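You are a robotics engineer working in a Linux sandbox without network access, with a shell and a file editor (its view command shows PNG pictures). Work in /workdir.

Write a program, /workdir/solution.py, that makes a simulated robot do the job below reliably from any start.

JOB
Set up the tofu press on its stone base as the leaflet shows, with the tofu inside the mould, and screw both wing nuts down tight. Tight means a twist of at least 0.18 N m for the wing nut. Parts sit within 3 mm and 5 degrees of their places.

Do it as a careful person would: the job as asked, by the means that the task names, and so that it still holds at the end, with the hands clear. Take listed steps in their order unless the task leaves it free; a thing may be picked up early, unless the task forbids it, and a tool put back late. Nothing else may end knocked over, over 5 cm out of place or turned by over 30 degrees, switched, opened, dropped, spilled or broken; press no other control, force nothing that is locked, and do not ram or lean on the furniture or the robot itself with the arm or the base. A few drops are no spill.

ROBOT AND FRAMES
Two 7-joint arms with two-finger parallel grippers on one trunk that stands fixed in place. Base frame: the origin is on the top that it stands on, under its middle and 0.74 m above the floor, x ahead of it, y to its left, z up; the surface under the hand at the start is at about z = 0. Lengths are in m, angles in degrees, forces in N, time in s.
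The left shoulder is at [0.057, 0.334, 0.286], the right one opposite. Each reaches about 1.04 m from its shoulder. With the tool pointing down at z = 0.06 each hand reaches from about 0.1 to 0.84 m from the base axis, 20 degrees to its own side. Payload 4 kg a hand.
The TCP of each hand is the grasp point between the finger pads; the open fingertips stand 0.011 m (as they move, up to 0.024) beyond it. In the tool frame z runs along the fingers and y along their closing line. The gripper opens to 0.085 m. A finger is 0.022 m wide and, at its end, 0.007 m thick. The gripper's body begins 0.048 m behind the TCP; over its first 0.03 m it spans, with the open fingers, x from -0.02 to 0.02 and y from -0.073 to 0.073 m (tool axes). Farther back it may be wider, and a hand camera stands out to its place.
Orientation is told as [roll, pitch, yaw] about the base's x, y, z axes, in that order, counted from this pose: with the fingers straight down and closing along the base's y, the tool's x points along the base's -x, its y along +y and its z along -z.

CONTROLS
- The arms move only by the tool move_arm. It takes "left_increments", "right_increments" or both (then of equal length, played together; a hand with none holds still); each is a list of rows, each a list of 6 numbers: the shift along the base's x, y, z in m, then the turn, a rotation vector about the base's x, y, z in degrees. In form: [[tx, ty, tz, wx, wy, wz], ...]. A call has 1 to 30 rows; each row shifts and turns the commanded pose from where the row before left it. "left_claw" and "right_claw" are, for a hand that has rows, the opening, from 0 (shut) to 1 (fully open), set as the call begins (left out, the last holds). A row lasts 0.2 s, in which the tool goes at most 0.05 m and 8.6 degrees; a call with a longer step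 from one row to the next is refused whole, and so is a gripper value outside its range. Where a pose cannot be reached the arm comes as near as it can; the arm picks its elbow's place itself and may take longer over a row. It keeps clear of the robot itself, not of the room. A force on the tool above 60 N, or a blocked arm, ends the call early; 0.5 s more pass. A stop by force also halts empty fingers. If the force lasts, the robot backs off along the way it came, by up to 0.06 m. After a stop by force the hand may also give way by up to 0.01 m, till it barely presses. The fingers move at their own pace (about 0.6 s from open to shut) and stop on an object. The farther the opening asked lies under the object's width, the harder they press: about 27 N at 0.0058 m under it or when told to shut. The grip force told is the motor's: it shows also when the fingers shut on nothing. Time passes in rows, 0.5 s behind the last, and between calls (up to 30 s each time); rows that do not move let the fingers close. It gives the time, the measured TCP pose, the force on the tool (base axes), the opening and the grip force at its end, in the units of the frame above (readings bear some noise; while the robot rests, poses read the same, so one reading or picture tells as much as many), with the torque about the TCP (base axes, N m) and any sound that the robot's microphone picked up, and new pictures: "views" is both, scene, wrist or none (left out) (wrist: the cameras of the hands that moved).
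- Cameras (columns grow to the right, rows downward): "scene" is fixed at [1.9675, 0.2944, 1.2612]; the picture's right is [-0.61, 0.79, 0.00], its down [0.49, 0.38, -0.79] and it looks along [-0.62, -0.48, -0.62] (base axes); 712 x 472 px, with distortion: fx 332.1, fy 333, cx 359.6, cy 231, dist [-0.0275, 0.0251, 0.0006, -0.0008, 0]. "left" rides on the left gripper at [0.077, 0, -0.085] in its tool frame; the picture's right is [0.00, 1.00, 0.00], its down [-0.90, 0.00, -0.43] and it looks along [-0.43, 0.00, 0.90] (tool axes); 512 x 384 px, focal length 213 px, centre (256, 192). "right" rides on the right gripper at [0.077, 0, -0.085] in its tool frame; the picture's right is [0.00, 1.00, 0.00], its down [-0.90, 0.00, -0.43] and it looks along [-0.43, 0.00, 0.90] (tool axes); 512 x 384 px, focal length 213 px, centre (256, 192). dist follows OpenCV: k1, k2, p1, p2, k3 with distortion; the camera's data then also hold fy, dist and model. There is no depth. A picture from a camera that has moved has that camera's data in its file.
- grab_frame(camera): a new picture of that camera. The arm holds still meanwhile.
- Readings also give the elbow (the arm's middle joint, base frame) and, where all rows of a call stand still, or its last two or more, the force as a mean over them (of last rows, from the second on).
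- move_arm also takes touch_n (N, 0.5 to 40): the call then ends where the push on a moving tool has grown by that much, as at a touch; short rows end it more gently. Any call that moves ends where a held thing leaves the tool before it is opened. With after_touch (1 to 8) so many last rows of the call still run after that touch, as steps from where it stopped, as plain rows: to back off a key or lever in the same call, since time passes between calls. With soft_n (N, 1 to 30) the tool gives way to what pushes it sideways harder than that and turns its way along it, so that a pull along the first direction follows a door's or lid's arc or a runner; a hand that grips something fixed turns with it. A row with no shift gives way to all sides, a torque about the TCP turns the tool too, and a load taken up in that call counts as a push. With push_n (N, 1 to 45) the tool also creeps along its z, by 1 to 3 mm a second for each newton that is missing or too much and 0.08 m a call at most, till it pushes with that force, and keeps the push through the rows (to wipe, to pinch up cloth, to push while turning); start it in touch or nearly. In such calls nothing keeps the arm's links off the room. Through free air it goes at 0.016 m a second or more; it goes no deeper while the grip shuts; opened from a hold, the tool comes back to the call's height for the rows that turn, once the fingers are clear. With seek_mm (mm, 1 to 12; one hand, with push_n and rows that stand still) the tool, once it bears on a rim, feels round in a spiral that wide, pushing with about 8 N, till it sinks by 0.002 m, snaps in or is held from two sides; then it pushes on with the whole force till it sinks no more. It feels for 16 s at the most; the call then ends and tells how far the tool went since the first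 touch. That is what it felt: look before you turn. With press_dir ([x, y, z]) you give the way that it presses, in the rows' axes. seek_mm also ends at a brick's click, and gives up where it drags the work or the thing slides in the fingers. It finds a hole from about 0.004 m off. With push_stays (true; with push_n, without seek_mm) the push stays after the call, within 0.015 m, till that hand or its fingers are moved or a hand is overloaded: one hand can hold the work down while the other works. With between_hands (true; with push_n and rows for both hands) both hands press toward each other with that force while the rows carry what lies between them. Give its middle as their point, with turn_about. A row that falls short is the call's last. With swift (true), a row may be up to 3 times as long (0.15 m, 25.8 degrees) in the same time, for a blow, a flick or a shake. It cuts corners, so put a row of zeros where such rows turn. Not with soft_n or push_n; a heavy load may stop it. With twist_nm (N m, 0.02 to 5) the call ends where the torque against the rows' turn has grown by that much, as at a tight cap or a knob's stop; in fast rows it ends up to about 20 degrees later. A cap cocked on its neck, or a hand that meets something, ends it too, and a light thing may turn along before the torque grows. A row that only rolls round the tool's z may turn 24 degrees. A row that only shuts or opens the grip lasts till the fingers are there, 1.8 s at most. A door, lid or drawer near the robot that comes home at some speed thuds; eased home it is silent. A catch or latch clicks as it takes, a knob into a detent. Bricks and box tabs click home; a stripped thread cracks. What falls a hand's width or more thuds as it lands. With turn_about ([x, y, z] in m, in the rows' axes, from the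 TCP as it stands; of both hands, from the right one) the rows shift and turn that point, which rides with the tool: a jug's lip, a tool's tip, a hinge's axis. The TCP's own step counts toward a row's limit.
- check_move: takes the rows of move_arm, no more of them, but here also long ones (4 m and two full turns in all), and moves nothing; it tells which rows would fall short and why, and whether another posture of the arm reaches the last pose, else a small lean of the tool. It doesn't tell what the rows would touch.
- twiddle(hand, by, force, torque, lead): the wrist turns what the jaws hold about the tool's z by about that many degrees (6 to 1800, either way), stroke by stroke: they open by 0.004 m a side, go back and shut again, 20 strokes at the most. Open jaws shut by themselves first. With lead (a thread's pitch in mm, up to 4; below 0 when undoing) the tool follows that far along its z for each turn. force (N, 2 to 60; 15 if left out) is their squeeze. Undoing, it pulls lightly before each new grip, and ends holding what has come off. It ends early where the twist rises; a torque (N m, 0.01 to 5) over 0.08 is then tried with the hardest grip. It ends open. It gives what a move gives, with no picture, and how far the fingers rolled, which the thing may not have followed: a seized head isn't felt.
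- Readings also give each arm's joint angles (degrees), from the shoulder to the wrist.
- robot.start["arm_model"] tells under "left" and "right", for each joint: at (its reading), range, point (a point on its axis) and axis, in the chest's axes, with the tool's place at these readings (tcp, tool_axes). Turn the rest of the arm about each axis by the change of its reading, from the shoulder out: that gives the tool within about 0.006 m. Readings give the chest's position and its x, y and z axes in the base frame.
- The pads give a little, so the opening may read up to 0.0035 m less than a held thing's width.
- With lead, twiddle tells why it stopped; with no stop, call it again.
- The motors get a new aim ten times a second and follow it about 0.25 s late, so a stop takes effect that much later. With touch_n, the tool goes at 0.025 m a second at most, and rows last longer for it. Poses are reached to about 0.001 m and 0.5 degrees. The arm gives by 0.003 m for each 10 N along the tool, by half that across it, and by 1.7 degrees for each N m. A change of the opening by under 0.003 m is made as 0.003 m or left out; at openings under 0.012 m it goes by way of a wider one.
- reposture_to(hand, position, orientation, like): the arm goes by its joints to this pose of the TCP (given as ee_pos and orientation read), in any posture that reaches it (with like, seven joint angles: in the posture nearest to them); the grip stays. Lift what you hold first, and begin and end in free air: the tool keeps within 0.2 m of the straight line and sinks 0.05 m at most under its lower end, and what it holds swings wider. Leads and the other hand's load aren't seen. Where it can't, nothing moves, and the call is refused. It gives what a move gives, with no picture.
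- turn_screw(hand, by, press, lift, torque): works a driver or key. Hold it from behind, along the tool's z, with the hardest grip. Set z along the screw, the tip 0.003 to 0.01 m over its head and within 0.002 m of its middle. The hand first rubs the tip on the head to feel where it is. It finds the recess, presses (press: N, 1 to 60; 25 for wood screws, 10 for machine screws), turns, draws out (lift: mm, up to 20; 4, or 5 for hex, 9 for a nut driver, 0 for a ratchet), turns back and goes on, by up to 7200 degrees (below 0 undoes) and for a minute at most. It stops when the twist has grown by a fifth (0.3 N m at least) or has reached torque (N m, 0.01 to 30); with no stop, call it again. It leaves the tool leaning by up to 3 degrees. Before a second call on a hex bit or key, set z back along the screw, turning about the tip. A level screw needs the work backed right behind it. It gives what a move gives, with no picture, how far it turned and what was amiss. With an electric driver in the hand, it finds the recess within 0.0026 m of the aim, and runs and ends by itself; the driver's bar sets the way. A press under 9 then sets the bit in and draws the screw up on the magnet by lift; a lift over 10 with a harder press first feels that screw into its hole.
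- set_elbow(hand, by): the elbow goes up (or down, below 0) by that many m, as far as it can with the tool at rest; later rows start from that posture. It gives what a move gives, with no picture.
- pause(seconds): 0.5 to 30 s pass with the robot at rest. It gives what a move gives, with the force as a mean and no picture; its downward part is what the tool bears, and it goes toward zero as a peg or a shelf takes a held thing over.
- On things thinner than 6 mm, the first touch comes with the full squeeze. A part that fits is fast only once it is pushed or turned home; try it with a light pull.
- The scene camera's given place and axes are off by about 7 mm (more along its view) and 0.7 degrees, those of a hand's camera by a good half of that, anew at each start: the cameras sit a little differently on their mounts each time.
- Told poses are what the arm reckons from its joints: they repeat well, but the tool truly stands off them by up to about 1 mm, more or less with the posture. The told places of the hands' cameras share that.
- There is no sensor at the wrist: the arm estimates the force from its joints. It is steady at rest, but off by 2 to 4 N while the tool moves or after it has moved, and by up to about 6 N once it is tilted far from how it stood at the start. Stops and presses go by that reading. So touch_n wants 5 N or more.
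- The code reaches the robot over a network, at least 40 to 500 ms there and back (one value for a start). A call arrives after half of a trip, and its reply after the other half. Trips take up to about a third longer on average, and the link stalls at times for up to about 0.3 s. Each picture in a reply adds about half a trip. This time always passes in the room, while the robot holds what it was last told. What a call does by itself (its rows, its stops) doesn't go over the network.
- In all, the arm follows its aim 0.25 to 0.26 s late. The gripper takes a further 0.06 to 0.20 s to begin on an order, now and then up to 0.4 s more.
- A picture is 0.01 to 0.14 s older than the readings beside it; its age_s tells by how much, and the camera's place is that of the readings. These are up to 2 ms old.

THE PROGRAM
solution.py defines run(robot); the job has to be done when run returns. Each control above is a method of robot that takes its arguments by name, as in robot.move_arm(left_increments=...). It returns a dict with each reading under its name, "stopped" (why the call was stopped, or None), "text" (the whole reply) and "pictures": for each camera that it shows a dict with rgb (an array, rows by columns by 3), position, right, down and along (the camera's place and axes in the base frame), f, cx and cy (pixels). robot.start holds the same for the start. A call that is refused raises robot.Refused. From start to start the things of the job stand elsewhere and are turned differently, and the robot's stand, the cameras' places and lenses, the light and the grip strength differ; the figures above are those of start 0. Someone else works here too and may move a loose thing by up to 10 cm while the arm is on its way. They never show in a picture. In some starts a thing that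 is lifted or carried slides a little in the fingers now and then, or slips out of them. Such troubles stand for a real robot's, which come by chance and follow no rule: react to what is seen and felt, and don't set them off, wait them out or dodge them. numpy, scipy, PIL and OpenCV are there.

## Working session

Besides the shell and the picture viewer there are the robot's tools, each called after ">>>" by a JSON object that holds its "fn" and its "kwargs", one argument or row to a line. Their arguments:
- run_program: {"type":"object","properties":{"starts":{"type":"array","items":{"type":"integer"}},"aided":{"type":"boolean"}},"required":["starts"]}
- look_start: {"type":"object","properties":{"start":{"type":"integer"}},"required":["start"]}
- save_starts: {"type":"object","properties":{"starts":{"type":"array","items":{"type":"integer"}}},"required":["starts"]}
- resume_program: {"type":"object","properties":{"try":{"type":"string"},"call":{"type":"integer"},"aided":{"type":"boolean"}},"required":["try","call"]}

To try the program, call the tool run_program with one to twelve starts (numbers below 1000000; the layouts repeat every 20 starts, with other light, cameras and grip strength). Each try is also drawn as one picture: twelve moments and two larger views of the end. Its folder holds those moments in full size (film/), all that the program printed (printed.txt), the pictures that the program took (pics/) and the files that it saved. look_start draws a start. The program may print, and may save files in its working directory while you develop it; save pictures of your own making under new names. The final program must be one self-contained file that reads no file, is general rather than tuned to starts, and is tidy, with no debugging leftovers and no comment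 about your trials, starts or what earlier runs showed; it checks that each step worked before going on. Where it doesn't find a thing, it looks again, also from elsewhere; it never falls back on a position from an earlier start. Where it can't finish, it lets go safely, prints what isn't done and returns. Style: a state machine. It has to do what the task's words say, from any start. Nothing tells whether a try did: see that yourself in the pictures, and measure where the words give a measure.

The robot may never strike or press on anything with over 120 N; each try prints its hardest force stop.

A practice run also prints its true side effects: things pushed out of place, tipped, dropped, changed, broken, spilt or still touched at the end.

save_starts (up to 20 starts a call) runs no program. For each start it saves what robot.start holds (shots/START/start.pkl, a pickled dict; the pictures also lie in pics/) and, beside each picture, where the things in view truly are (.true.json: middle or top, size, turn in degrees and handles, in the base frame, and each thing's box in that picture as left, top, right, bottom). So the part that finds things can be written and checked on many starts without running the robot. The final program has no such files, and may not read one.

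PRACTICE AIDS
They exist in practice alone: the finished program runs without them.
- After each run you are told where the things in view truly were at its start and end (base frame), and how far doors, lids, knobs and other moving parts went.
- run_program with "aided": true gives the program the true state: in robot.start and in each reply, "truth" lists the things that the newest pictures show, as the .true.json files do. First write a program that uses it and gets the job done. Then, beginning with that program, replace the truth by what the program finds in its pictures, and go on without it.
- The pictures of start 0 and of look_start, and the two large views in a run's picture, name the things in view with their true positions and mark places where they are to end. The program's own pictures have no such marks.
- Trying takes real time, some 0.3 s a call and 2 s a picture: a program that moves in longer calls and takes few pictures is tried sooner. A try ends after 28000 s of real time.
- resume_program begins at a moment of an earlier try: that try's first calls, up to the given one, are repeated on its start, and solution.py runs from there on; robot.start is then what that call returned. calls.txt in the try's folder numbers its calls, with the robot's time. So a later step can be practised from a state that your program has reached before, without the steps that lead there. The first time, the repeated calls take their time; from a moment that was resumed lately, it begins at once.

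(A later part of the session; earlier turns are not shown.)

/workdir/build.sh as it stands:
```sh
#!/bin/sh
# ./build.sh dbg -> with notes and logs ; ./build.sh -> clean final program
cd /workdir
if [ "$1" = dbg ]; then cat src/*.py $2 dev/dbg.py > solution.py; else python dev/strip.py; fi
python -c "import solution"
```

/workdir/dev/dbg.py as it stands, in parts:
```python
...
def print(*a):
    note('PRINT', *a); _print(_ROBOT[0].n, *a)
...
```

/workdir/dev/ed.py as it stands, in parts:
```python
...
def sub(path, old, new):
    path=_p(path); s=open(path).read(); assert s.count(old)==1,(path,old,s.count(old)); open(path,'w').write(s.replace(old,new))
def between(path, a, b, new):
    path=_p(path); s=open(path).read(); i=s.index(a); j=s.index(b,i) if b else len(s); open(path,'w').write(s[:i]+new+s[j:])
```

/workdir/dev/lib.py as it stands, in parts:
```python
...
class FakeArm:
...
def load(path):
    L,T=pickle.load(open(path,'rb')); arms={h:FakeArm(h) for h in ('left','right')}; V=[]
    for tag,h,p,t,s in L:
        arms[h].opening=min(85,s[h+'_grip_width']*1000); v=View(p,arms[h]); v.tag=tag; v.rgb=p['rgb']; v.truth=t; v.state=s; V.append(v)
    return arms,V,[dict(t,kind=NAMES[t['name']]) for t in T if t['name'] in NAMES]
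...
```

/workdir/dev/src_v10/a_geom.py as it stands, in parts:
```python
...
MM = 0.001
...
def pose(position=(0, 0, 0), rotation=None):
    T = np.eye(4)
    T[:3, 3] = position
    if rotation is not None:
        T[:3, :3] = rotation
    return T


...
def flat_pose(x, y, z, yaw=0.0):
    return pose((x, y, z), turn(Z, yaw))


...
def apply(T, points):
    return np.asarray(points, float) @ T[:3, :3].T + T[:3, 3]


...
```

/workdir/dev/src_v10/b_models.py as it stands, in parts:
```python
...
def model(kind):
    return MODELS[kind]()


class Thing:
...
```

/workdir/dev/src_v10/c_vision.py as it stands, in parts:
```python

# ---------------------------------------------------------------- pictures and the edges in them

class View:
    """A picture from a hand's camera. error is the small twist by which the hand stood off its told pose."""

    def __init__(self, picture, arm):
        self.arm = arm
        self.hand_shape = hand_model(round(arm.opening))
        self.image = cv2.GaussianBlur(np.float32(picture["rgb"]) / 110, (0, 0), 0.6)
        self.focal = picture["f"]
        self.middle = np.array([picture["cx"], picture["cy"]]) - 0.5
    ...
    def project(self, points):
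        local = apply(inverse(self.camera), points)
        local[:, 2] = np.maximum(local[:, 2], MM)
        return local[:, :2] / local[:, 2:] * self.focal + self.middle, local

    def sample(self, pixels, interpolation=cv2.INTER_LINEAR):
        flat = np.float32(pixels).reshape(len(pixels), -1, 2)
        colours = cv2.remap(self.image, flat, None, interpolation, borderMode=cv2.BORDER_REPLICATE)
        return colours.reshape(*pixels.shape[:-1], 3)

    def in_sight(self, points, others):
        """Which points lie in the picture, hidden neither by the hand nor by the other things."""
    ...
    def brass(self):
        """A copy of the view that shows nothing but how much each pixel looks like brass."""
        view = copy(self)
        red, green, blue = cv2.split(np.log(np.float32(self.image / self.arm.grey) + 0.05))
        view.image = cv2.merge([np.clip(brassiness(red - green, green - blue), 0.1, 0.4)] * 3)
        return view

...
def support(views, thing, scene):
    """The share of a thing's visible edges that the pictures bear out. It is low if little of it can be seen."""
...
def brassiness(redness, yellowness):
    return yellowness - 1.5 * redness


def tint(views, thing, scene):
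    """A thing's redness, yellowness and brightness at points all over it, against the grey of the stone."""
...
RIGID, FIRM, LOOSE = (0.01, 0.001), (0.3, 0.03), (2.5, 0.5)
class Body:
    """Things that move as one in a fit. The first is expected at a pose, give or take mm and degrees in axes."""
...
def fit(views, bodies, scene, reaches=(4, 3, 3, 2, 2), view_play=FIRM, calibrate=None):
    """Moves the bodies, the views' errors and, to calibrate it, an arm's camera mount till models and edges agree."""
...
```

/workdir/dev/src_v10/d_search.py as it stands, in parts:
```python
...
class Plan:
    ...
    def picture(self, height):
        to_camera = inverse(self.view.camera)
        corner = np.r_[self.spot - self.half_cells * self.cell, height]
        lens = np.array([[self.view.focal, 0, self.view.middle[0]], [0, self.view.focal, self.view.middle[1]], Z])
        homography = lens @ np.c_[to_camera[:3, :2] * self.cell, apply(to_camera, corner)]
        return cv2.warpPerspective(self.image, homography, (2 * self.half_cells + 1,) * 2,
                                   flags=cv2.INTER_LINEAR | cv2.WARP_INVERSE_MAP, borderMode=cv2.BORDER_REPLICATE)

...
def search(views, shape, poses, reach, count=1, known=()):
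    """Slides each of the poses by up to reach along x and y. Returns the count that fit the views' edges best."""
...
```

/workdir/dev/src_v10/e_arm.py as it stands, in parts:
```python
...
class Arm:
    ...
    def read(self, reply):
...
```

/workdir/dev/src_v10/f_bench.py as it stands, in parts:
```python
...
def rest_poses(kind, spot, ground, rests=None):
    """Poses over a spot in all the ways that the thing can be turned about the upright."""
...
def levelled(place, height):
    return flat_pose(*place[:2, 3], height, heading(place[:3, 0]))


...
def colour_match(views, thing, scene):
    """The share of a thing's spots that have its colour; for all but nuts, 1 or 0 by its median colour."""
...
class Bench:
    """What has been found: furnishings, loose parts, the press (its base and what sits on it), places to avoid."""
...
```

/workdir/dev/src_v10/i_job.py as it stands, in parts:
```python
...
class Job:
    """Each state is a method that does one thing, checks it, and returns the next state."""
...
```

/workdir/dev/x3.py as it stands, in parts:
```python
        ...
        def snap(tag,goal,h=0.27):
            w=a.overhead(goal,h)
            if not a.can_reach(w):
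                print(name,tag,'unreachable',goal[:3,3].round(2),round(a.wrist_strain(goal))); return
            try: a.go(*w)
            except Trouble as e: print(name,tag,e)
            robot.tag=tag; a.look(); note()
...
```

View /workdir/v/s.png

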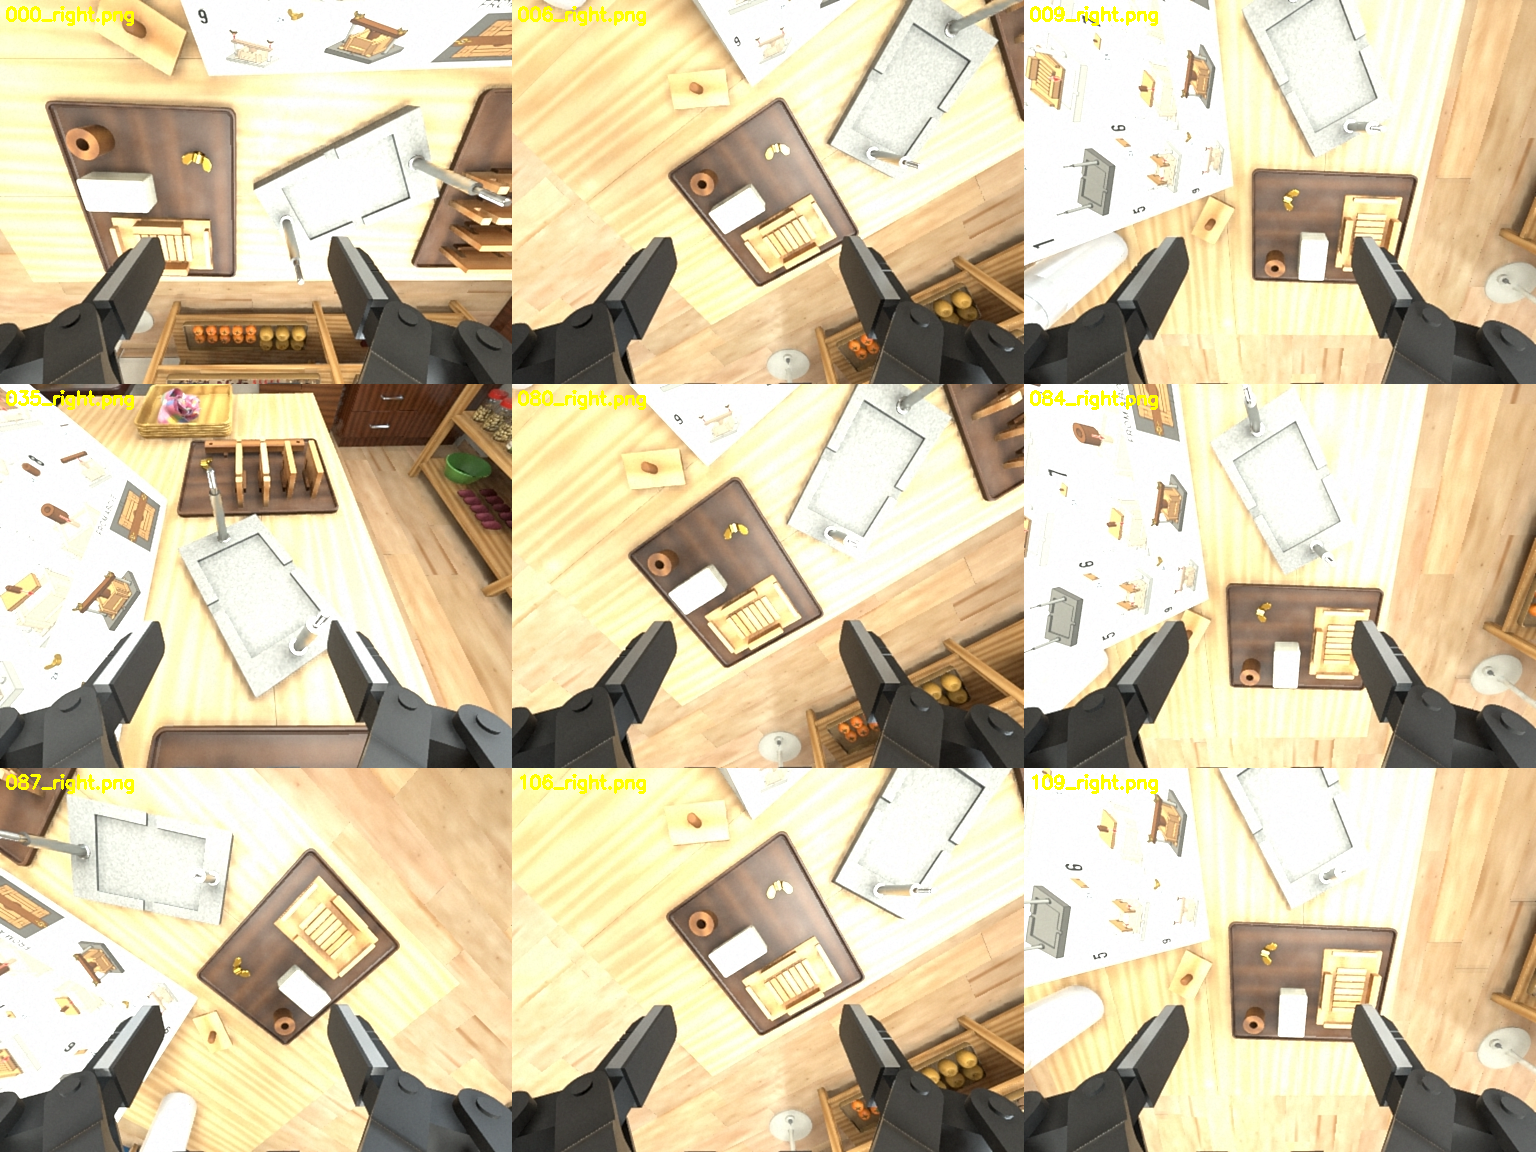

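```bash
cd /workdir && cat runs/059_start119/pics/006_right.json; cat > dev/t15.py <<'E'
exec(open('/workdir/dev/lib.py').read())
import json
def views_of(run,ns,arm):
    V=[]
    for n in ns:
        p=json.load(open(f'/workdir/runs/{run}/pics/{n:03d}_{arm.name}.json')); p['rgb']=cv2.imread(f'/workdir/runs/{run}/pics/{n:03d}_{arm.name}.png')[:,:,::-1]
        v=View(p,arm); v.rgb=p['rgb']; V.append(v)
    return V
if __name__=='__main__':
  for name,ns,cal in (('right',(6,9,13),(17,20,24,28,31,35)),('left',(42,45,49),(53,56,60,64,67))):
    arm=FakeArm(name); V=views_of('059_start119',ns,arm); C=views_of('059_start119',cal,arm)
    base=Thing('base',flat_pose(.512,.018,0,-61)); body=Body([base],(30,30,.7),(.05,.05,10))
    for view in C:
        poses = [levelled(base.pose, 0) @ flat_pose(0, 0, 0, swing) for swing in (-2, 0, 2)]
        view.error[:3] = base.pose[:3, 3] - search([view], base.shape, poses, 0.03)[0][:3, 3]
    fit(C,[body],[],reaches=(7,6,5,4,3,3),view_play=(6,.5)); fit(C,[body],[],reaches=(3,3,2,2,2,2),calibrate=arm)
    arm.outline_margin=1.5*MM
    arm.grey=np.median(np.vstack([v.sample(v.project(apply(base.pose, base.shape.core[:16]))[0]) for v in C]),0); print(name,'grey',arm.grey*110,[round(support([v],base,[]),2) for v in C])
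    b=Bench(); b.press=[base]
    for kind in Job.SIDES[name]:
        poses=rest_poses(kind,(.46,.27*(1 if name=='left' else -1)),(13 if kind=='crossbar' else 3)*MM)
        searched=[v.brass() for v in V] if kind=='wing nut' else V
        for p in search(searched,model(kind),poses,.27,3,b.things):
            t=Thing(kind,p); fit(V,[Body([t],(5,5,3),(.5,.5,5))],b.things,view_play=RIGID)
            c=tint(V,t,b.things)
            print(kind,t.centre,round(support(V,t,b.things),2),np.median(c,1),colour_match(V,t,b.things))
E
python dev/t15.py
```

```text
{"position": [0.409, -0.2028, 0.4185], "right": [0.5724, 0.8199, 0.005], "down": [0.7795, -0.5461, 0.3069], "along": [0.2544, -0.1719, -0.9517], "f": 213.2, "cx": 256.0, "cy": 192.0, "age_s": 0.036}right grey [217.42 219.9  208.28] [np.float64(0.65), np.float64(0.74), np.float64(0.73), np.float64(0.68), np.float64(0.71), np.float64(0.75)]
drain board [ 0.63 -0.29  0.02] 0.76 [0.02 0.2  1.15] 0.0
drain board [ 0.63 -0.31  0.02] 0.54 [0.03 0.24 1.13] 0.0
drain board [ 0.63 -0.25  0.02] 0.43 [0.04 0.18 1.12] 0.0
tofu [ 0.51 -0.34  0.02] 0.72 [ 0.01 -0.05  1.17] 1.0
tofu [ 0.51 -0.35  0.02] 0.42 [ 0.01 -0.05  1.17] 1.0
tofu [ 0.51 -0.32  0.02] 0.38 [ 0.01 -0.05  1.17] 1.0
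pressing board [ 0.3  -0.26  0.02] 0.8 [0.35 0.4  0.65] 1.0
pressing board [ 0.51 -0.34  0.02] 0.29 [ 0.01 -0.05  1.17] 0.0
pressing board [ 0.62 -0.23  0.02] 0.43 [0.02 0.23 1.16] 0.0
block [ 0.43 -0.35  0.02] 0.9 [0.34 0.34 0.59] 1.0
block [ 0.42 -0.37  0.02] 0.27 [0.34 0.3  0.59] 1.0
block [ 0.52 -0.31  0.02] 0.19 [ 0.01 -0.05  1.17] 0.0
wing nut [ 0.46 -0.21  0.01] 0.64 [0.04 0.46 1.09] 0.6791666666666667
wing nut [ 0.65 -0.26  0.01] 0.28 [0.06 0.21 1.09] 0.004166666666666667
wing nut [ 0.46 -0.22  0.01] 0.24 [0.14 0.2  0.77] 0.3541666666666667
left grey [127.59 128.9  121.54] [np.float64(0.78), np.float64(0.79), np.float64(0.75), np.float64(0.8), np.float64(0.81)]
crossbar [0.53 0.4  0.02] 0.84 [0.34 0.35 0.92] 1.0
crossbar [0.51 0.4  0.02] 0.66 [0.34 0.35 0.9 ] 1.0
crossbar [0.54 0.4  0.02] 0.67 [0.34 0.35 0.93] 1.0
long board [0.54 0.28 0.03] 0.78 [0.18 0.24 1.31] 1.0
long board [0.49 0.28 0.03] 0.75 [0.24 0.28 1.17] 1.0
long board [0.54 0.31 0.03] 0.56 [0.23 0.26 0.91] 1.0
long board [0.54 0.28 0.03] 0.78 [0.18 0.24 1.31] 1.0
long board [0.49 0.28 0.03] 0.75 [0.24 0.28 1.18] 1.0
long board [0.54 0.31 0.03] 0.56 [0.24 0.26 0.91] 1.0
short board [0.54 0.26 0.03] 0.68 [0.28 0.32 0.69] 1.0
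short board [0.54 0.29 0.03] 0.64 [0.29 0.34 0.76] 1.0
short board [0.54 0.3  0.03] 0.61 [0.31 0.35 0.68] 1.0
short board [0.54 0.26 0.03] 0.68 [0.28 0.32 0.69] 1.0
short board [0.54 0.29 0.03] 0.64 [0.29 0.34 0.76] 1.0
short board [0.54 0.3  0.03] 0.61 [0.31 0.36 0.68] 1.0
wing nut [0.41 0.34 0.01] 0.67 [0.24 0.75 0.88] 1.0
wing nut [0.3  0.54 0.01] 0.16 [0.22 0.37 1.19] 0.45416666666666666
wing nut [0.42 0.36 0.01] 0.14 [0.24 0.16 0.54] 0.10416666666666667
```

>>> {"fn": "save_starts", "kwargs": {
  "starts": [200,201,202,203,204,205,206,207,208,209,210,211,212,213,214,215,216,217,218,219]
}}

```text
shots/200: start.pkl, pics/000_scene.true.json, pics/000_right.true.json, pics/000_left.true.json
shots/201: start.pkl, pics/000_scene.true.json, pics/000_right.true.json, pics/000_left.true.json
shots/202: start.pkl, pics/000_scene.true.json, pics/000_right.true.json, pics/000_left.true.json
shots/203: start.pkl, pics/000_scene.true.json, pics/000_right.true.json, pics/000_left.true.json
shots/204: start.pkl, pics/000_scene.true.json, pics/000_right.true.json, pics/000_left.true.json
shots/205: start.pkl, pics/000_scene.true.json, pics/000_right.true.json, pics/000_left.true.json
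shots/206: start.pkl, pics/000_scene.true.json, pics/000_right.true.json, pics/000_left.true.json
shots/207: start.pkl, pics/000_scene.true.json, pics/000_right.true.json, pics/000_left.true.json
shots/208: start.pkl, pics/000_scene.true.json, pics/000_right.true.json, pics/000_left.true.json
shots/209: start.pkl, pics/000_scene.true.json, pics/000_right.true.json, pics/000_left.true.json
shots/210: start.pkl, pics/000_scene.true.json, pics/000_right.true.json, pics/000_left.true.json
shots/211: start.pkl, pics/000_scene.true.json, pics/000_right.true.json, pics/000_left.true.json
shots/212: start.pkl, pics/000_scene.true.json, pics/000_right.true.json, pics/000_left.true.json
shots/213: start.pkl, pics/000_scene.true.json, pics/000_right.true.json, pics/000_left.true.json
shots/214: start.pkl, pics/000_scene.true.json, pics/000_right.true.json, pics/000_left.true.json
shots/215: start.pkl, pics/000_scene.true.json, pics/000_right.true.json, pics/000_left.true.json
shots/216: start.pkl, pics/000_scene.true.json, pics/000_right.true.json, pics/000_left.true.json
shots/217: start.pkl, pics/000_scene.true.json, pics/000_right.true.json, pics/000_left.true.json
shots/218: start.pkl, pics/000_scene.true.json, pics/000_right.true.json, pics/000_left.true.json
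shots/219: start.pkl, pics/000_scene.true.json, pics/000_right.true.json, pics/000_left.true.json
```

```bash
cd /workdir && cat > dev/expo.py <<'E'
import glob,cv2,numpy as np,re,sys
R={}
for p in glob.glob('runs/*/pics/000_[lr]*.png')+glob.glob('shots/*/pics/000_[lr]*.png'):
    s=int(re.search(r'(?:start|shots/)(\d+)',p).group(1)); h=p.split('_')[-1][:-4]
    if (s,h) in R: continue
    im=cv2.imread(p)[:240]
    R[s,h]=((im[...,2]>=250).mean(),(im[...,1]>=250).mean(),im.mean((0,1))[::-1],p)
L=sorted(R.items(),key=lambda kv:-kv[1][0])
print(len(L))
for k,v in L[:14]: print(k,'%.2f %.2f'%v[:2],v[2].round())
L=sorted(R.items(),key=lambda kv:kv[1][2][1])
print('dark')
for k,v in L[:8]: print(k,'%.2f %.2f'%v[:2],v[2].round())
g=np.array([v[2] for v in R.values()]); print(np.percentile(g[:,1],[1,5,25,50,75,95,99]))
E
python dev/expo.py
```

```text
252
(119, 'right') 0.65 0.56 [225. 213. 184.]
(40, 'left') 0.29 0.15 [192. 184. 153.]
(70, 'left') 0.25 0.14 [198. 177. 148.]
(108, 'right') 0.14 0.06 [192. 169. 140.]
(16, 'right') 0.12 0.08 [189. 164. 135.]
(10, 'left') 0.11 0.06 [183. 164. 135.]
(52, 'right') 0.11 0.08 [179. 158. 134.]
(218, 'left') 0.09 0.09 [181. 163. 141.]
(118, 'right') 0.09 0.08 [183. 165. 136.]
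(7, 'right') 0.08 0.06 [179. 158. 130.]
(41, 'right') 0.08 0.07 [171. 150. 123.]
(25, 'right') 0.08 0.07 [180. 159. 127.]
(10, 'right') 0.08 0.05 [184. 162. 135.]
(17, 'left') 0.07 0.03 [159. 131. 104.]
dark
(106, 'left') 0.00 0.00 [116. 101.  76.]
(44, 'left') 0.00 0.00 [123. 105.  83.]
(211, 'left') 0.00 0.00 [119. 106.  82.]
(113, 'right') 0.00 0.00 [123. 107.  84.]
(30, 'left') 0.00 0.00 [125. 107.  85.]
(7, 'left') 0.00 0.00 [118. 107.  86.]
(92, 'left') 0.00 0.00 [129. 108.  84.]
(112, 'left') 0.00 0.00 [126. 108.  86.]
[106.36276099 114.20655477 125.49353027 135.44366862 145.08262329
 160.61165446 173.32059033]
```

>>> {"fn": "save_starts", "kwargs": {
  "starts": [220,221,222,223,224,225,226,227,228,229,230,231,232,233,234,235,236,237,238,239]
}}

```text
shots/220: start.pkl, pics/000_scene.true.json, pics/000_right.true.json, pics/000_left.true.json
shots/221: start.pkl, pics/000_scene.true.json, pics/000_right.true.json, pics/000_left.true.json
shots/222: start.pkl, pics/000_scene.true.json, pics/000_right.true.json, pics/000_left.true.json
shots/223: start.pkl, pics/000_scene.true.json, pics/000_right.true.json, pics/000_left.true.json
shots/224: start.pkl, pics/000_scene.true.json, pics/000_right.true.json, pics/000_left.true.json
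shots/225: start.pkl, pics/000_scene.true.json, pics/000_right.true.json, pics/000_left.true.json
shots/226: start.pkl, pics/000_scene.true.json, pics/000_right.true.json, pics/000_left.true.json
shots/227: start.pkl, pics/000_scene.true.json, pics/000_right.true.json, pics/000_left.true.json
shots/228: start.pkl, pics/000_scene.true.json, pics/000_right.true.json, pics/000_left.true.json
shots/229: start.pkl, pics/000_scene.true.json, pics/000_right.true.json, pics/000_left.true.json
shots/230: start.pkl, pics/000_scene.true.json, pics/000_right.true.json, pics/000_left.true.json
shots/231: start.pkl, pics/000_scene.true.json, pics/000_right.true.json, pics/000_left.true.json
shots/232: start.pkl, pics/000_scene.true.json, pics/000_right.true.json, pics/000_left.true.json
shots/233: start.pkl, pics/000_scene.true.json, pics/000_right.true.json, pics/000_left.true.json
shots/234: start.pkl, pics/000_scene.true.json, pics/000_right.true.json, pics/000_left.true.json
shots/235: start.pkl, pics/000_scene.true.json, pics/000_right.true.json, pics/000_left.true.json
shots/236: start.pkl, pics/000_scene.true.json, pics/000_right.true.json, pics/000_left.true.json
shots/237: start.pkl, pics/000_scene.true.json, pics/000_right.true.json, pics/000_left.true.json
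shots/238: start.pkl, pics/000_scene.true.json, pics/000_right.true.json, pics/000_left.true.json
shots/239: start.pkl, pics/000_scene.true.json, pics/000_right.true.json, pics/000_left.true.json
```

>>> {"fn": "save_starts", "kwargs": {
  "starts": [240,241,242,243,244,245,246,247,248,249,250,251,252,253,254,255,256,257,258,259]
}}

```text
shots/240: start.pkl, pics/000_scene.true.json, pics/000_right.true.json, pics/000_left.true.json
shots/241: start.pkl, pics/000_scene.true.json, pics/000_right.true.json, pics/000_left.true.json
shots/242: start.pkl, pics/000_scene.true.json, pics/000_right.true.json, pics/000_left.true.json
shots/243: start.pkl, pics/000_scene.true.json, pics/000_right.true.json, pics/000_left.true.json
shots/244: start.pkl, pics/000_scene.true.json, pics/000_right.true.json, pics/000_left.true.json
shots/245: start.pkl, pics/000_scene.true.json, pics/000_right.true.json, pics/000_left.true.json
shots/246: start.pkl, pics/000_scene.true.json, pics/000_right.true.json, pics/000_left.true.json
shots/247: start.pkl, pics/000_scene.true.json, pics/000_right.true.json, pics/000_left.true.json
shots/248: start.pkl, pics/000_scene.true.json, pics/000_right.true.json, pics/000_left.true.json
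shots/249: start.pkl, pics/000_scene.true.json, pics/000_right.true.json, pics/000_left.true.json
shots/250: start.pkl, pics/000_scene.true.json, pics/000_right.true.json, pics/000_left.true.json
shots/251: start.pkl, pics/000_scene.true.json, pics/000_right.true.json, pics/000_left.true.json
shots/252: start.pkl, pics/000_scene.true.json, pics/000_right.true.json, pics/000_left.true.json
shots/253: start.pkl, pics/000_scene.true.json, pics/000_right.true.json, pics/000_left.true.json
shots/254: start.pkl, pics/000_scene.true.json, pics/000_right.true.json, pics/000_left.true.json
shots/255: start.pkl, pics/000_scene.true.json, pics/000_right.true.json, pics/000_left.true.json
shots/256: start.pkl, pics/000_scene.true.json, pics/000_right.true.json, pics/000_left.true.json
shots/257: start.pkl, pics/000_scene.true.json, pics/000_right.true.json, pics/000_left.true.json
shots/258: start.pkl, pics/000_scene.true.json, pics/000_right.true.json, pics/000_left.true.json
shots/259: start.pkl, pics/000_scene.true.json, pics/000_right.true.json, pics/000_left.true.json
```

>>> {"fn": "save_starts", "kwargs": {
  "starts": [260,261,262,263,264,265,266,267,268,269,270,271,272,273,274,275,276,277,278,279]
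}}

```text
shots/260: start.pkl, pics/000_scene.true.json, pics/000_right.true.json, pics/000_left.true.json
shots/261: start.pkl, pics/000_scene.true.json, pics/000_right.true.json, pics/000_left.true.json
shots/262: start.pkl, pics/000_scene.true.json, pics/000_right.true.json, pics/000_left.true.json
shots/263: start.pkl, pics/000_scene.true.json, pics/000_right.true.json, pics/000_left.true.json
shots/264: start.pkl, pics/000_scene.true.json, pics/000_right.true.json, pics/000_left.true.json
shots/265: start.pkl, pics/000_scene.true.json, pics/000_right.true.json, pics/000_left.true.json
shots/266: start.pkl, pics/000_scene.true.json, pics/000_right.true.json, pics/000_left.true.json
shots/267: start.pkl, pics/000_scene.true.json, pics/000_right.true.json, pics/000_left.true.json
start 268: the simulator could not run this start; take another
shots/269: start.pkl, pics/000_scene.true.json, pics/000_right.true.json, pics/000_left.true.json
shots/270: start.pkl, pics/000_scene.true.json, pics/000_right.true.json, pics/000_left.true.json
shots/271: start.pkl, pics/000_scene.true.json, pics/000_right.true.json, pics/000_left.true.json
shots/272: start.pkl, pics/000_scene.true.json, pics/000_right.true.json, pics/000_left.true.json
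shots/273: start.pkl, pics/000_scene.true.json, pics/000_right.true.json, pics/000_left.true.json
shots/274: start.pkl, pics/000_scene.true.json, pics/000_right.true.json, pics/000_left.true.json
shots/275: start.pkl, pics/000_scene.true.json, pics/000_right.true.json, pics/000_left.true.json
shots/276: start.pkl, pics/000_scene.true.json, pics/000_right.true.json, pics/000_left.true.json
shots/277: start.pkl, pics/000_scene.true.json, pics/000_right.true.json, pics/000_left.true.json
shots/278: start.pkl, pics/000_scene.true.json, pics/000_right.true.json, pics/000_left.true.json
shots/279: start.pkl, pics/000_scene.true.json, pics/000_right.true.json, pics/000_left.true.json
```

>>> {"fn": "save_starts", "kwargs": {
  "starts": [280,281,282,283,284,285,286,287,288,289,290,291,292,293,294,295,296,297,298,299]
}}

```text
shots/280: start.pkl, pics/000_scene.true.json, pics/000_right.true.json, pics/000_left.true.json
shots/281: start.pkl, pics/000_scene.true.json, pics/000_right.true.json, pics/000_left.true.json
shots/282: start.pkl, pics/000_scene.true.json, pics/000_right.true.json, pics/000_left.true.json
shots/283: start.pkl, pics/000_scene.true.json, pics/000_right.true.json, pics/000_left.true.json
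shots/284: start.pkl, pics/000_scene.true.json, pics/000_right.true.json, pics/000_left.true.json
shots/285: start.pkl, pics/000_scene.true.json, pics/000_right.true.json, pics/000_left.true.json
shots/286: start.pkl, pics/000_scene.true.json, pics/000_right.true.json, pics/000_left.true.json
shots/287: start.pkl, pics/000_scene.true.json, pics/000_right.true.json, pics/000_left.true.json
shots/288: start.pkl, pics/000_scene.true.json, pics/000_right.true.json, pics/000_left.true.json
shots/289: start.pkl, pics/000_scene.true.json, pics/000_right.true.json, pics/000_left.true.json
shots/290: start.pkl, pics/000_scene.true.json, pics/000_right.true.json, pics/000_left.true.json
shots/291: start.pkl, pics/000_scene.true.json, pics/000_right.true.json, pics/000_left.true.json
shots/292: start.pkl, pics/000_scene.true.json, pics/000_right.true.json, pics/000_left.true.json
shots/293: start.pkl, pics/000_scene.true.json, pics/000_right.true.json, pics/000_left.true.json
shots/294: start.pkl, pics/000_scene.true.json, pics/000_right.true.json, pics/000_left.true.json
shots/295: start.pkl, pics/000_scene.true.json, pics/000_right.true.json, pics/000_left.true.json
shots/296: start.pkl, pics/000_scene.true.json, pics/000_right.true.json, pics/000_left.true.json
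shots/297: start.pkl, pics/000_scene.true.json, pics/000_right.true.json, pics/000_left.true.json
shots/298: start.pkl, pics/000_scene.true.json, pics/000_right.true.json, pics/000_left.true.json
shots/299: start.pkl, pics/000_scene.true.json, pics/000_right.true.json, pics/000_left.true.json
```

```bash
cd /workdir && python dev/expo.py
```

```text
410
(119, 'right') 0.65 0.56 [225. 213. 184.]
(40, 'left') 0.29 0.15 [192. 184. 153.]
(256, 'left') 0.28 0.08 [196. 171. 137.]
(70, 'left') 0.25 0.14 [198. 177. 148.]
(245, 'right') 0.15 0.09 [189. 171. 146.]
(108, 'right') 0.14 0.06 [192. 169. 140.]
(298, 'left') 0.13 0.12 [186. 167. 137.]
(236, 'right') 0.13 0.04 [178. 160. 132.]
(272, 'right') 0.13 0.10 [189. 172. 147.]
(226, 'right') 0.12 0.10 [182. 174. 149.]
(16, 'right') 0.12 0.08 [189. 164. 135.]
(10, 'left') 0.11 0.06 [183. 164. 135.]
(52, 'right') 0.11 0.08 [179. 158. 134.]
(257, 'right') 0.10 0.08 [186. 168. 144.]
dark
(244, 'left') 0.00 0.00 [111.  97.  74.]
(276, 'left') 0.00 0.00 [110.  99.  83.]
(106, 'left') 0.00 0.00 [116. 101.  76.]
(239, 'left') 0.00 0.00 [116. 102.  85.]
(249, 'left') 0.00 0.00 [119. 104.  82.]
(44, 'left') 0.00 0.00 [123. 105.  83.]
(211, 'left') 0.00 0.00 [119. 106.  82.]
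(237, 'left') 0.00 0.00 [128. 106.  81.]
[104.3458667  112.40172974 125.38174032 135.91480713 145.08654175
 161.63207275 171.86540454]
```

```bash
cd /workdir && cat dev/ed.py && grep -n "brassiness\|def tint\|def brass\|110" src/*.py && python - <<'E'
import glob,pickle,numpy as np
G=[]
for p in glob.glob('runs/0[45]*/snap.pkl'):
    try: S=pickle.load(open(p,'rb'))
    except Exception: continue
    if S:
        for m,g,o in S[max(S)]['arms']: G.append(g)
G=np.array(G); print(len(G),np.percentile(np.log(G[:,0]/G[:,1]),[0,5,50,95,100]),np.percentile(np.log(G[:,1]/G[:,2]),[0,5,50,95,100]),np.percentile(G[:,1]*110,[0,5,50,95,100]))
E
```

```text
import os
def _p(p): return p if os.path.exists(p) else f'/workdir/src/{p}.py'
def sub(path, old, new):
    path=_p(path); s=open(path).read(); assert s.count(old)==1,(path,old,s.count(old)); open(path,'w').write(s.replace(old,new))
def between(path, a, b, new):
    path=_p(path); s=open(path).read(); i=s.index(a); j=s.index(b,i) if b else len(s); open(path,'w').write(s[:i]+new+s[j:])
src/c_vision.py:11:        self.image = cv2.GaussianBlur(np.float32(picture["rgb"]) / 110, (0, 0), 0.6)
src/c_vision.py:48:    def brass(self):
src/c_vision.py:52:        view.image = cv2.merge([np.clip(brassiness(red - green, green - blue), 0.1, 0.4)] * 3)
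src/c_vision.py:128:def brassiness(redness, yellowness):
src/c_vision.py:132:def tint(views, thing, scene):
src/e_arm.py:58:        self.is_tangled = abs(swivel) > 75 or abs(forearm_roll) > 110 or pitch < 0
src/f_bench.py:59:        return np.mean(brassiness(*colours[:2]) > 0.15)
src/h_pilot.py:84:                return self.change_posture(shifted(self.parking, 0.08 * Z), [-20 * self.side, 9, 0, 90, 0, 80, 110])
98 [-0.09827578 -0.08314809 -0.02314806  0.02586854  0.08183105] [-0.04596625 -0.018246    0.02377347  0.08023509  0.101754  ] [106.04667664 112.10297432 128.02548218 144.5492424  177.90499878]
```

```bash
cd /workdir && python - <<'E'
import sys; sys.path.insert(0,'dev')
from ed import *
sub('c_vision','''        self.image = cv2.GaussianBlur(np.float32(picture["rgb"]) / 110, (0, 0), 0.6)''','''        self.image = cv2.GaussianBlur(np.float32(picture["rgb"]) / MID_GREY, (0, 0), 0.6)''')
sub('c_vision','''class View:''','''MID_GREY, BURNT_OUT = 110, 245


class View:''')
sub('c_vision','''        red, green, blue = cv2.split(np.log(np.float32(self.image / self.arm.grey) + 0.05))
        view.image = cv2.merge([np.clip(brassiness(red - green, green - blue), 0.1, 0.4)] * 3)
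''','''        redness, yellowness, _ = np.float32(self.hues(self.image, 0.05))
        view.image = cv2.merge([np.clip(brassiness(redness, yellowness), 0.1, 0.4)] * 3)
''')
sub('c_vision','''    def brass(self):''','''    def hues(self, colours, haze):
        """Redness, yellowness and brightness against the stone's grey. Yellow with its red burnt out is reddish."""
        red, green, blue = np.moveaxis(colours / self.arm.grey + haze, -1, 0)
        redness, yellowness = np.log(red / green), np.log(green / blue)
        is_burnt = (colours[..., 0] > BURNT_OUT / MID_GREY) & (yellowness > 0.1)
        return np.array([np.where(is_burnt, np.maximum(redness, 0.15), redness), yellowness, green])

    def brass(self):''')
between('c_vision','def tint(','\n\n# ------','''def tint(views, thing, scene):
    """A thing's hues at points all over it."""
    hues = [np.zeros((3, 0))]
    for view in views:
        points = apply(thing.pose, thing.shape.core)
        points = points[view.in_sight(points, [other for other in scene if other is not thing])]
        if len(points):
            hues.append(view.hues(view.sample(view.project(points)[0]), 0.01))
    return np.hstack(hues)
''')
E
sed -n 1,20p src/c_vision.py; sed -n 132,160p src/c_vision.py; python dev/t15.py | head -17
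```

```text
# ---------------------------------------------------------------- pictures and the edges in them

MID_GREY, BURNT_OUT = 110, 245


class View:
    """A picture from a hand's camera. error is the small twist by which the hand stood off its told pose."""

    def __init__(self, picture, arm):
        self.arm = arm
        self.hand_shape = hand_model(round(arm.opening))
        self.image = cv2.GaussianBlur(np.float32(picture["rgb"]) / MID_GREY, (0, 0), 0.6)
        self.focal = picture["f"]
        self.middle = np.array([picture["cx"], picture["cy"]]) - 0.5
        axes = Rotation.from_matrix(np.c_[picture["right"], picture["down"], picture["along"]]).as_matrix()
        self.told = pose(picture["position"], axes) @ inverse(CAMERA)
        self.error = np.zeros(6)

        if len(chosen):
            edges = view.track(thing, chosen, 3)
            hits += list(np.clip(edges.strength / 0.08, 0, 1) * np.exp(-edges.offset ** 4))
    return sum(hits) / max(len(hits), 0.5 * facing / len(views), 1)


def brassiness(redness, yellowness):
    return yellowness - 1.5 * redness


def tint(views, thing, scene):
    """A thing's hues at points all over it."""
    hues = [np.zeros((3, 0))]
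    for view in views:
        points = apply(thing.pose, thing.shape.core)
        points = points[view.in_sight(points, [other for other in scene if other is not thing])]
        if len(points):
            hues.append(view.hues(view.sample(view.project(points)[0]), 0.01))
    return np.hstack(hues)


# ---------------------------------------------------------------- fitting models to edges

# How far (mm, degrees) a view may stand off its told pose in a fit. A rigid view stays as it is.
RIGID, FIRM, LOOSE = (0.01, 0.001), (0.3, 0.03), (2.5, 0.5)


class Body:
    """Things that move as one in a fit. The first is expected at a pose, give or take mm and degrees in axes."""
right grey [217.42 219.9  208.28] [np.float64(0.65), np.float64(0.74), np.float64(0.73), np.float64(0.68), np.float64(0.71), np.float64(0.75)]
drain board [ 0.63 -0.29  0.02] 0.76 [0.15 0.2  1.15] 1.0
drain board [ 0.63 -0.31  0.02] 0.54 [0.15 0.24 1.13] 1.0
drain board [ 0.63 -0.25  0.02] 0.43 [0.15 0.18 1.12] 1.0
tofu [ 0.51 -0.34  0.02] 0.72 [ 0.01 -0.05  1.17] 1.0
tofu [ 0.51 -0.35  0.02] 0.42 [ 0.01 -0.05  1.17] 1.0
tofu [ 0.51 -0.32  0.02] 0.38 [ 0.01 -0.05  1.17] 1.0
pressing board [ 0.3  -0.26  0.02] 0.8 [0.35 0.4  0.65] 1.0
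pressing board [ 0.51 -0.34  0.02] 0.29 [ 0.01 -0.05  1.17] 0.0
pressing board [ 0.62 -0.23  0.02] 0.43 [0.15 0.23 1.16] 1.0
block [ 0.43 -0.35  0.02] 0.9 [0.34 0.34 0.59] 1.0
block [ 0.42 -0.37  0.02] 0.27 [0.34 0.3  0.59] 1.0
block [ 0.52 -0.31  0.02] 0.19 [ 0.01 -0.05  1.17] 0.0
wing nut [ 0.46 -0.21  0.01] 0.6 [0.15 0.47 1.07] 0.5541666666666667
wing nut [ 0.46 -0.22  0.01] 0.23 [0.15 0.2  0.75] 0.26666666666666666
wing nut [ 0.47 -0.2   0.01] 0.26 [0.14 0.13 0.72] 0.2375
left grey [127.59 128.9  121.54] [np.float64(0.78), np.float64(0.79), np.float64(0.75), np.float64(0.8), np.float64(0.81)]
```

```bash
cd /workdir; ls resume.pkl 2>/dev/null; ./build.sh dbg
```

```text
(no output)
```

>>> {"fn": "run_program", "kwargs": {
  "starts": [119,256,244,276],
  "aided": true
}}

```text
start 119: the program ran to its end; ended at 1909 s after 974 calls; force stops 0; side effects: none; picture: runs/065_start119/film.png
truly, at the start (base frame, m): stone press base middle [0.512, 0.018, 0.076], turned -61.0 degrees; drain board middle [0.624, -0.29, 0.019], turned 88.0 degrees; block of tofu middle [0.51, -0.335, 0.023], turned 88.0 degrees; pressing board middle [0.303, -0.262, 0.019], turned 60.0 degrees; round pressure block middle [0.433, -0.353, 0.023], turned -3.0 degrees; press crossbar middle [0.525, 0.4, 0.02], turned -180.0 degrees; long mould board middle [0.54, 0.28, 0.035], turned 90.0 degrees; short mould board middle [0.64, 0.28, 0.035], turned 90.0 degrees; long mould board middle [0.49, 0.28, 0.035], turned 90.0 degrees; short mould board middle [0.59, 0.28, 0.035], turned 90.0 degrees; wing nut middle [0.463, -0.211, 0.014], turned 70.0 degrees; wing nut middle [0.414, 0.34, 0.014], turned 90.0 degrees; tofu press leaflet middle [0.248,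 0.022, 0.133], turned 92.0 degrees; tofu tray middle [0.544, -0.286, 0.007], turned 88.0 degrees; mould board tray middle [0.525, 0.315, 0.009], turned 90.0 degrees
truly, at the end (base frame, m): stone press base middle [0.512, 0.018, 0.076], turned -61.0 degrees; drain board middle [0.513, 0.018, 0.036], turned 118.0 degrees; pressing board middle [0.513, 0.018, 0.093], turned -62.0 degrees; round pressure block middle [0.513, 0.018, 0.102], turned -7.0 degrees; press crossbar middle [0.512, 0.017, 0.127], turned 119.0 degrees; long mould board middle [0.482, 0.002, 0.06], turned 119.0 degrees; short mould board middle [0.485, 0.066, 0.06], turned 29.0 degrees; long mould board middle [0.542, 0.034, 0.06], turned 119.0 degrees; short mould board middle [0.538, -0.03, 0.06], turned 29.0 degrees; wing nut middle [0.462, 0.109, 0.146], turned 43.0 degrees; wing nut middle [0.562, -0.073, 0.146], turned 41.0 degrees; patchwork cloth middle [0.321, 0.583, 0.024], its own corners [[0.318, 0.595, 0.006], [0.35, 0.699, 0.006], [0.291, 0.546, 0.031], [0.352, 0.53, 0.014]], 15% lying open; flat bamboo basket middle [0.345, 0.595, 0.018], turned 90.0 degrees; mould board tray middle [0.525, 0.315, 0.009], turned 90.0 degrees; tofu tray middle [0.545, -0.286, 0.007], turned 88.0 degrees
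974 The press is set up and both nuts are tight.

start 256: the program ran to its end; ended at 1785 s after 981 calls; force stops 0; side effects: none; picture: runs/065_start256/film.png
truly, at the start (base frame, m): stone press base middle [0.467, 0.01, 0.076], turned -156.0 degrees; drain board middle [0.567, -0.27, 0.019], turned 91.0 degrees; block of tofu middle [0.456, -0.321, 0.023], turned 91.0 degrees; pressing board middle [0.375, -0.323, 0.024], turned 91.0 degrees; round pressure block middle [0.451, -0.202, 0.023], turned 91.0 degrees; press crossbar middle [0.494, 0.41, 0.02], turned -15.0 degrees; long mould board middle [0.49, 0.28, 0.035], turned 90.0 degrees; short mould board middle [0.59, 0.28, 0.035], turned 90.0 degrees; long mould board middle [0.44, 0.28, 0.035], turned 90.0 degrees; short mould board middle [0.54, 0.28, 0.035], turned 90.0 degrees; wing nut middle [0.343, -0.218, 0.014], turned -180.0 degrees; wing nut middle [0.358, 0.304, 0.014], turned -104.0 degrees; tofu tray middle [0.487, -0.271, 0.007], turned 91.0 degrees; mould board tray middle [0.475, 0.315, 0.009], turned 90.0 degrees; tofu press leaflet middle [0.192, 0.02, 0.133], turned 88.0 degrees
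truly, at the end (base frame, m): stone press base middle [0.467, 0.009, 0.076], turned -156.0 degrees; drain board middle [0.468, 0.01, 0.036], turned 24.0 degrees; pressing board middle [0.469, 0.01, 0.093], turned 24.0 degrees; round pressure block middle [0.468, 0.01, 0.102], turned 123.0 degrees; press crossbar middle [0.467, 0.008, 0.127], turned 24.0 degrees; long mould board middle [0.482, -0.022, 0.06], turned -156.0 degrees; short mould board middle [0.517, 0.032, 0.06], turned 114.0 degrees; long mould board middle [0.454, 0.04, 0.06], turned -156.0 degrees; short mould board middle [0.417, -0.014, 0.06], turned 114.0 degrees; wing nut middle [0.562, 0.051, 0.146], turned 134.0 degrees; wing nut middle [0.372, -0.033, 0.146], turned -139.0 degrees; patchwork cloth middle [0.27, 0.583, 0.024], its own corners [[0.267, 0.595, 0.006], [0.3, 0.699, 0.006], [0.241, 0.546, 0.031], [0.302, 0.53, 0.014]], 15% lying open; flat bamboo basket middle [0.295, 0.595, 0.018], turned 90.0 degrees; mould board tray middle [0.475, 0.315, 0.009], turned 90.0 degrees; tofu tray middle [0.487, -0.271, 0.007], turned 91.0 degrees
451 pressing board: it is not where it was seen
981 The press is set up and both nuts are tight.

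start 244: the program ran to its end; ended at 1779 s after 1061 calls; force stops 0; side effects: none; picture: runs/065_start244/film.png
truly, at the start (base frame, m): stone press base middle [0.513, -0.023, 0.076], turned 168.0 degrees; drain board middle [0.57, -0.319, 0.019], turned 92.0 degrees; block of tofu middle [0.459, -0.372, 0.023], turned 92.0 degrees; pressing board middle [0.378, -0.374, 0.024], turned 92.0 degrees; round pressure block middle [0.453, -0.252, 0.023], turned 92.0 degrees; press crossbar middle [0.475, 0.35, 0.02], turned -180.0 degrees; long mould board middle [0.49, 0.23, 0.035], turned 90.0 degrees; short mould board middle [0.59, 0.23, 0.035], turned 90.0 degrees; long mould board middle [0.44, 0.23, 0.035], turned 90.0 degrees; short mould board middle [0.54, 0.23, 0.035], turned 90.0 degrees; wing nut middle [0.258, -0.3, 0.009], turned -87.0 degrees; wing nut middle [0.34, 0.159, 0.014], turned 29.0 degrees; mould board tray middle [0.475, 0.265, 0.009], turned 90.0 degrees; tofu tray middle [0.49, -0.321, 0.007], turned 92.0 degrees; tofu press leaflet middle [0.184, 0.001, 0.133], turned 93.0 degrees; patchwork cloth middle [0.271, 0.533, 0.024], its own corners [[0.268, 0.545, 0.006], [0.3, 0.649, 0.006], [0.241, 0.496, 0.031], [0.302, 0.48, 0.014]], 15% lying open
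truly, at the end (base frame, m): stone press base middle [0.513, -0.023, 0.076], turned 168.0 degrees; drain board middle [0.513, -0.023, 0.036], turned 168.0 degrees; pressing board middle [0.513, -0.023, 0.092], turned 168.0 degrees; round pressure block middle [0.513, -0.022, 0.102], turned 71.0 degrees; press crossbar middle [0.513, -0.024, 0.127], turned 168.0 degrees; long mould board middle [0.506, -0.057, 0.06], turned 168.0 degrees; short mould board middle [0.459, -0.013, 0.06], turned 78.0 degrees; long mould board middle [0.52, 0.01, 0.06], turned 168.0 degrees; short mould board middle [0.567, -0.035, 0.06], turned 78.0 degrees; wing nut middle [0.411, -0.001, 0.146], turned -129.0 degrees; wing nut middle [0.615, -0.045, 0.146], turned -6.0 degrees; patchwork cloth middle [0.271, 0.533, 0.024], its own corners [[0.268, 0.545, 0.006], [0.3, 0.649, 0.006], [0.241, 0.496, 0.031], [0.302, 0.48, 0.014]], 15% lying open; flat bamboo basket middle [0.295, 0.545, 0.018], turned 90.0 degrees; tofu tray middle [0.49, -0.321, 0.007], turned 92.0 degrees; mould board tray middle [0.475, 0.265, 0.009], turned 90.0 degrees
251 long board: the left hand did not reach its goal (stopped in row 9 (left hand): the held thing left the tool; the commanded pose is now the measured one)
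546 block: it is not where it was seen
1061 The press is set up and both nuts are tight.

start 276: the program ran to its end; ended at 1704 s after 1028 calls; force stops 0; side effects: none; picture: runs/065_start276/film.png
truly, at the start (base frame, m): stone press base middle [0.467, 0.01, 0.076], turned -156.0 degrees; drain board middle [0.567, -0.27, 0.019], turned 91.0 degrees; block of tofu middle [0.456, -0.321, 0.023], turned 91.0 degrees; pressing board middle [0.375, -0.323, 0.024], turned 91.0 degrees; round pressure block middle [0.451, -0.202, 0.023], turned 91.0 degrees; press crossbar middle [0.494, 0.41, 0.02], turned -15.0 degrees; long mould board middle [0.49, 0.28, 0.035], turned 90.0 degrees; short mould board middle [0.59, 0.28, 0.035], turned 90.0 degrees; long mould board middle [0.44, 0.28, 0.035], turned 90.0 degrees; short mould board middle [0.54, 0.28, 0.035], turned 90.0 degrees; wing nut middle [0.343, -0.218, 0.014], turned -180.0 degrees; wing nut middle [0.358, 0.304, 0.014], turned -104.0 degrees; tofu tray middle [0.487, -0.271, 0.007], turned 91.0 degrees; mould board tray middle [0.475, 0.315, 0.009], turned 90.0 degrees; tofu press leaflet middle [0.192, 0.02, 0.133], turned 88.0 degrees
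truly, at the end (base frame, m): stone press base middle [0.467, 0.01, 0.076], turned -156.0 degrees; drain board middle [0.468, 0.009, 0.036], turned 24.0 degrees; pressing board middle [0.468, 0.009, 0.093], turned 24.0 degrees; round pressure block middle [0.468, 0.01, 0.102], turned 108.0 degrees; press crossbar middle [0.468, 0.009, 0.127], turned 24.0 degrees; long mould board middle [0.481, -0.022, 0.06], turned -156.0 degrees; short mould board middle [0.517, 0.031, 0.06], turned 114.0 degrees; long mould board middle [0.454, 0.04, 0.06], turned -156.0 degrees; short mould board middle [0.417, -0.013, 0.06], turned 114.0 degrees; wing nut middle [0.563, 0.052, 0.146], turned 146.0 degrees; wing nut middle [0.372, -0.032, 0.146], turned -129.0 degrees; patchwork cloth middle [0.27, 0.583, 0.024], its own corners [[0.267, 0.595, 0.006], [0.3, 0.699, 0.006], [0.241, 0.546, 0.031], [0.302, 0.53, 0.014]], 15% lying open; flat bamboo basket middle [0.295, 0.595, 0.018], turned 90.0 degrees; mould board tray middle [0.475, 0.315, 0.009], turned 90.0 degrees; tofu tray middle [0.487, -0.271, 0.007], turned 91.0 degrees
554 crossbar: the left hand did not reach its goal (stopped in row 13 (left hand): the held thing left the tool; the commanded pose is now the measured one)
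1028 The press is set up and both nuts are tight.
```

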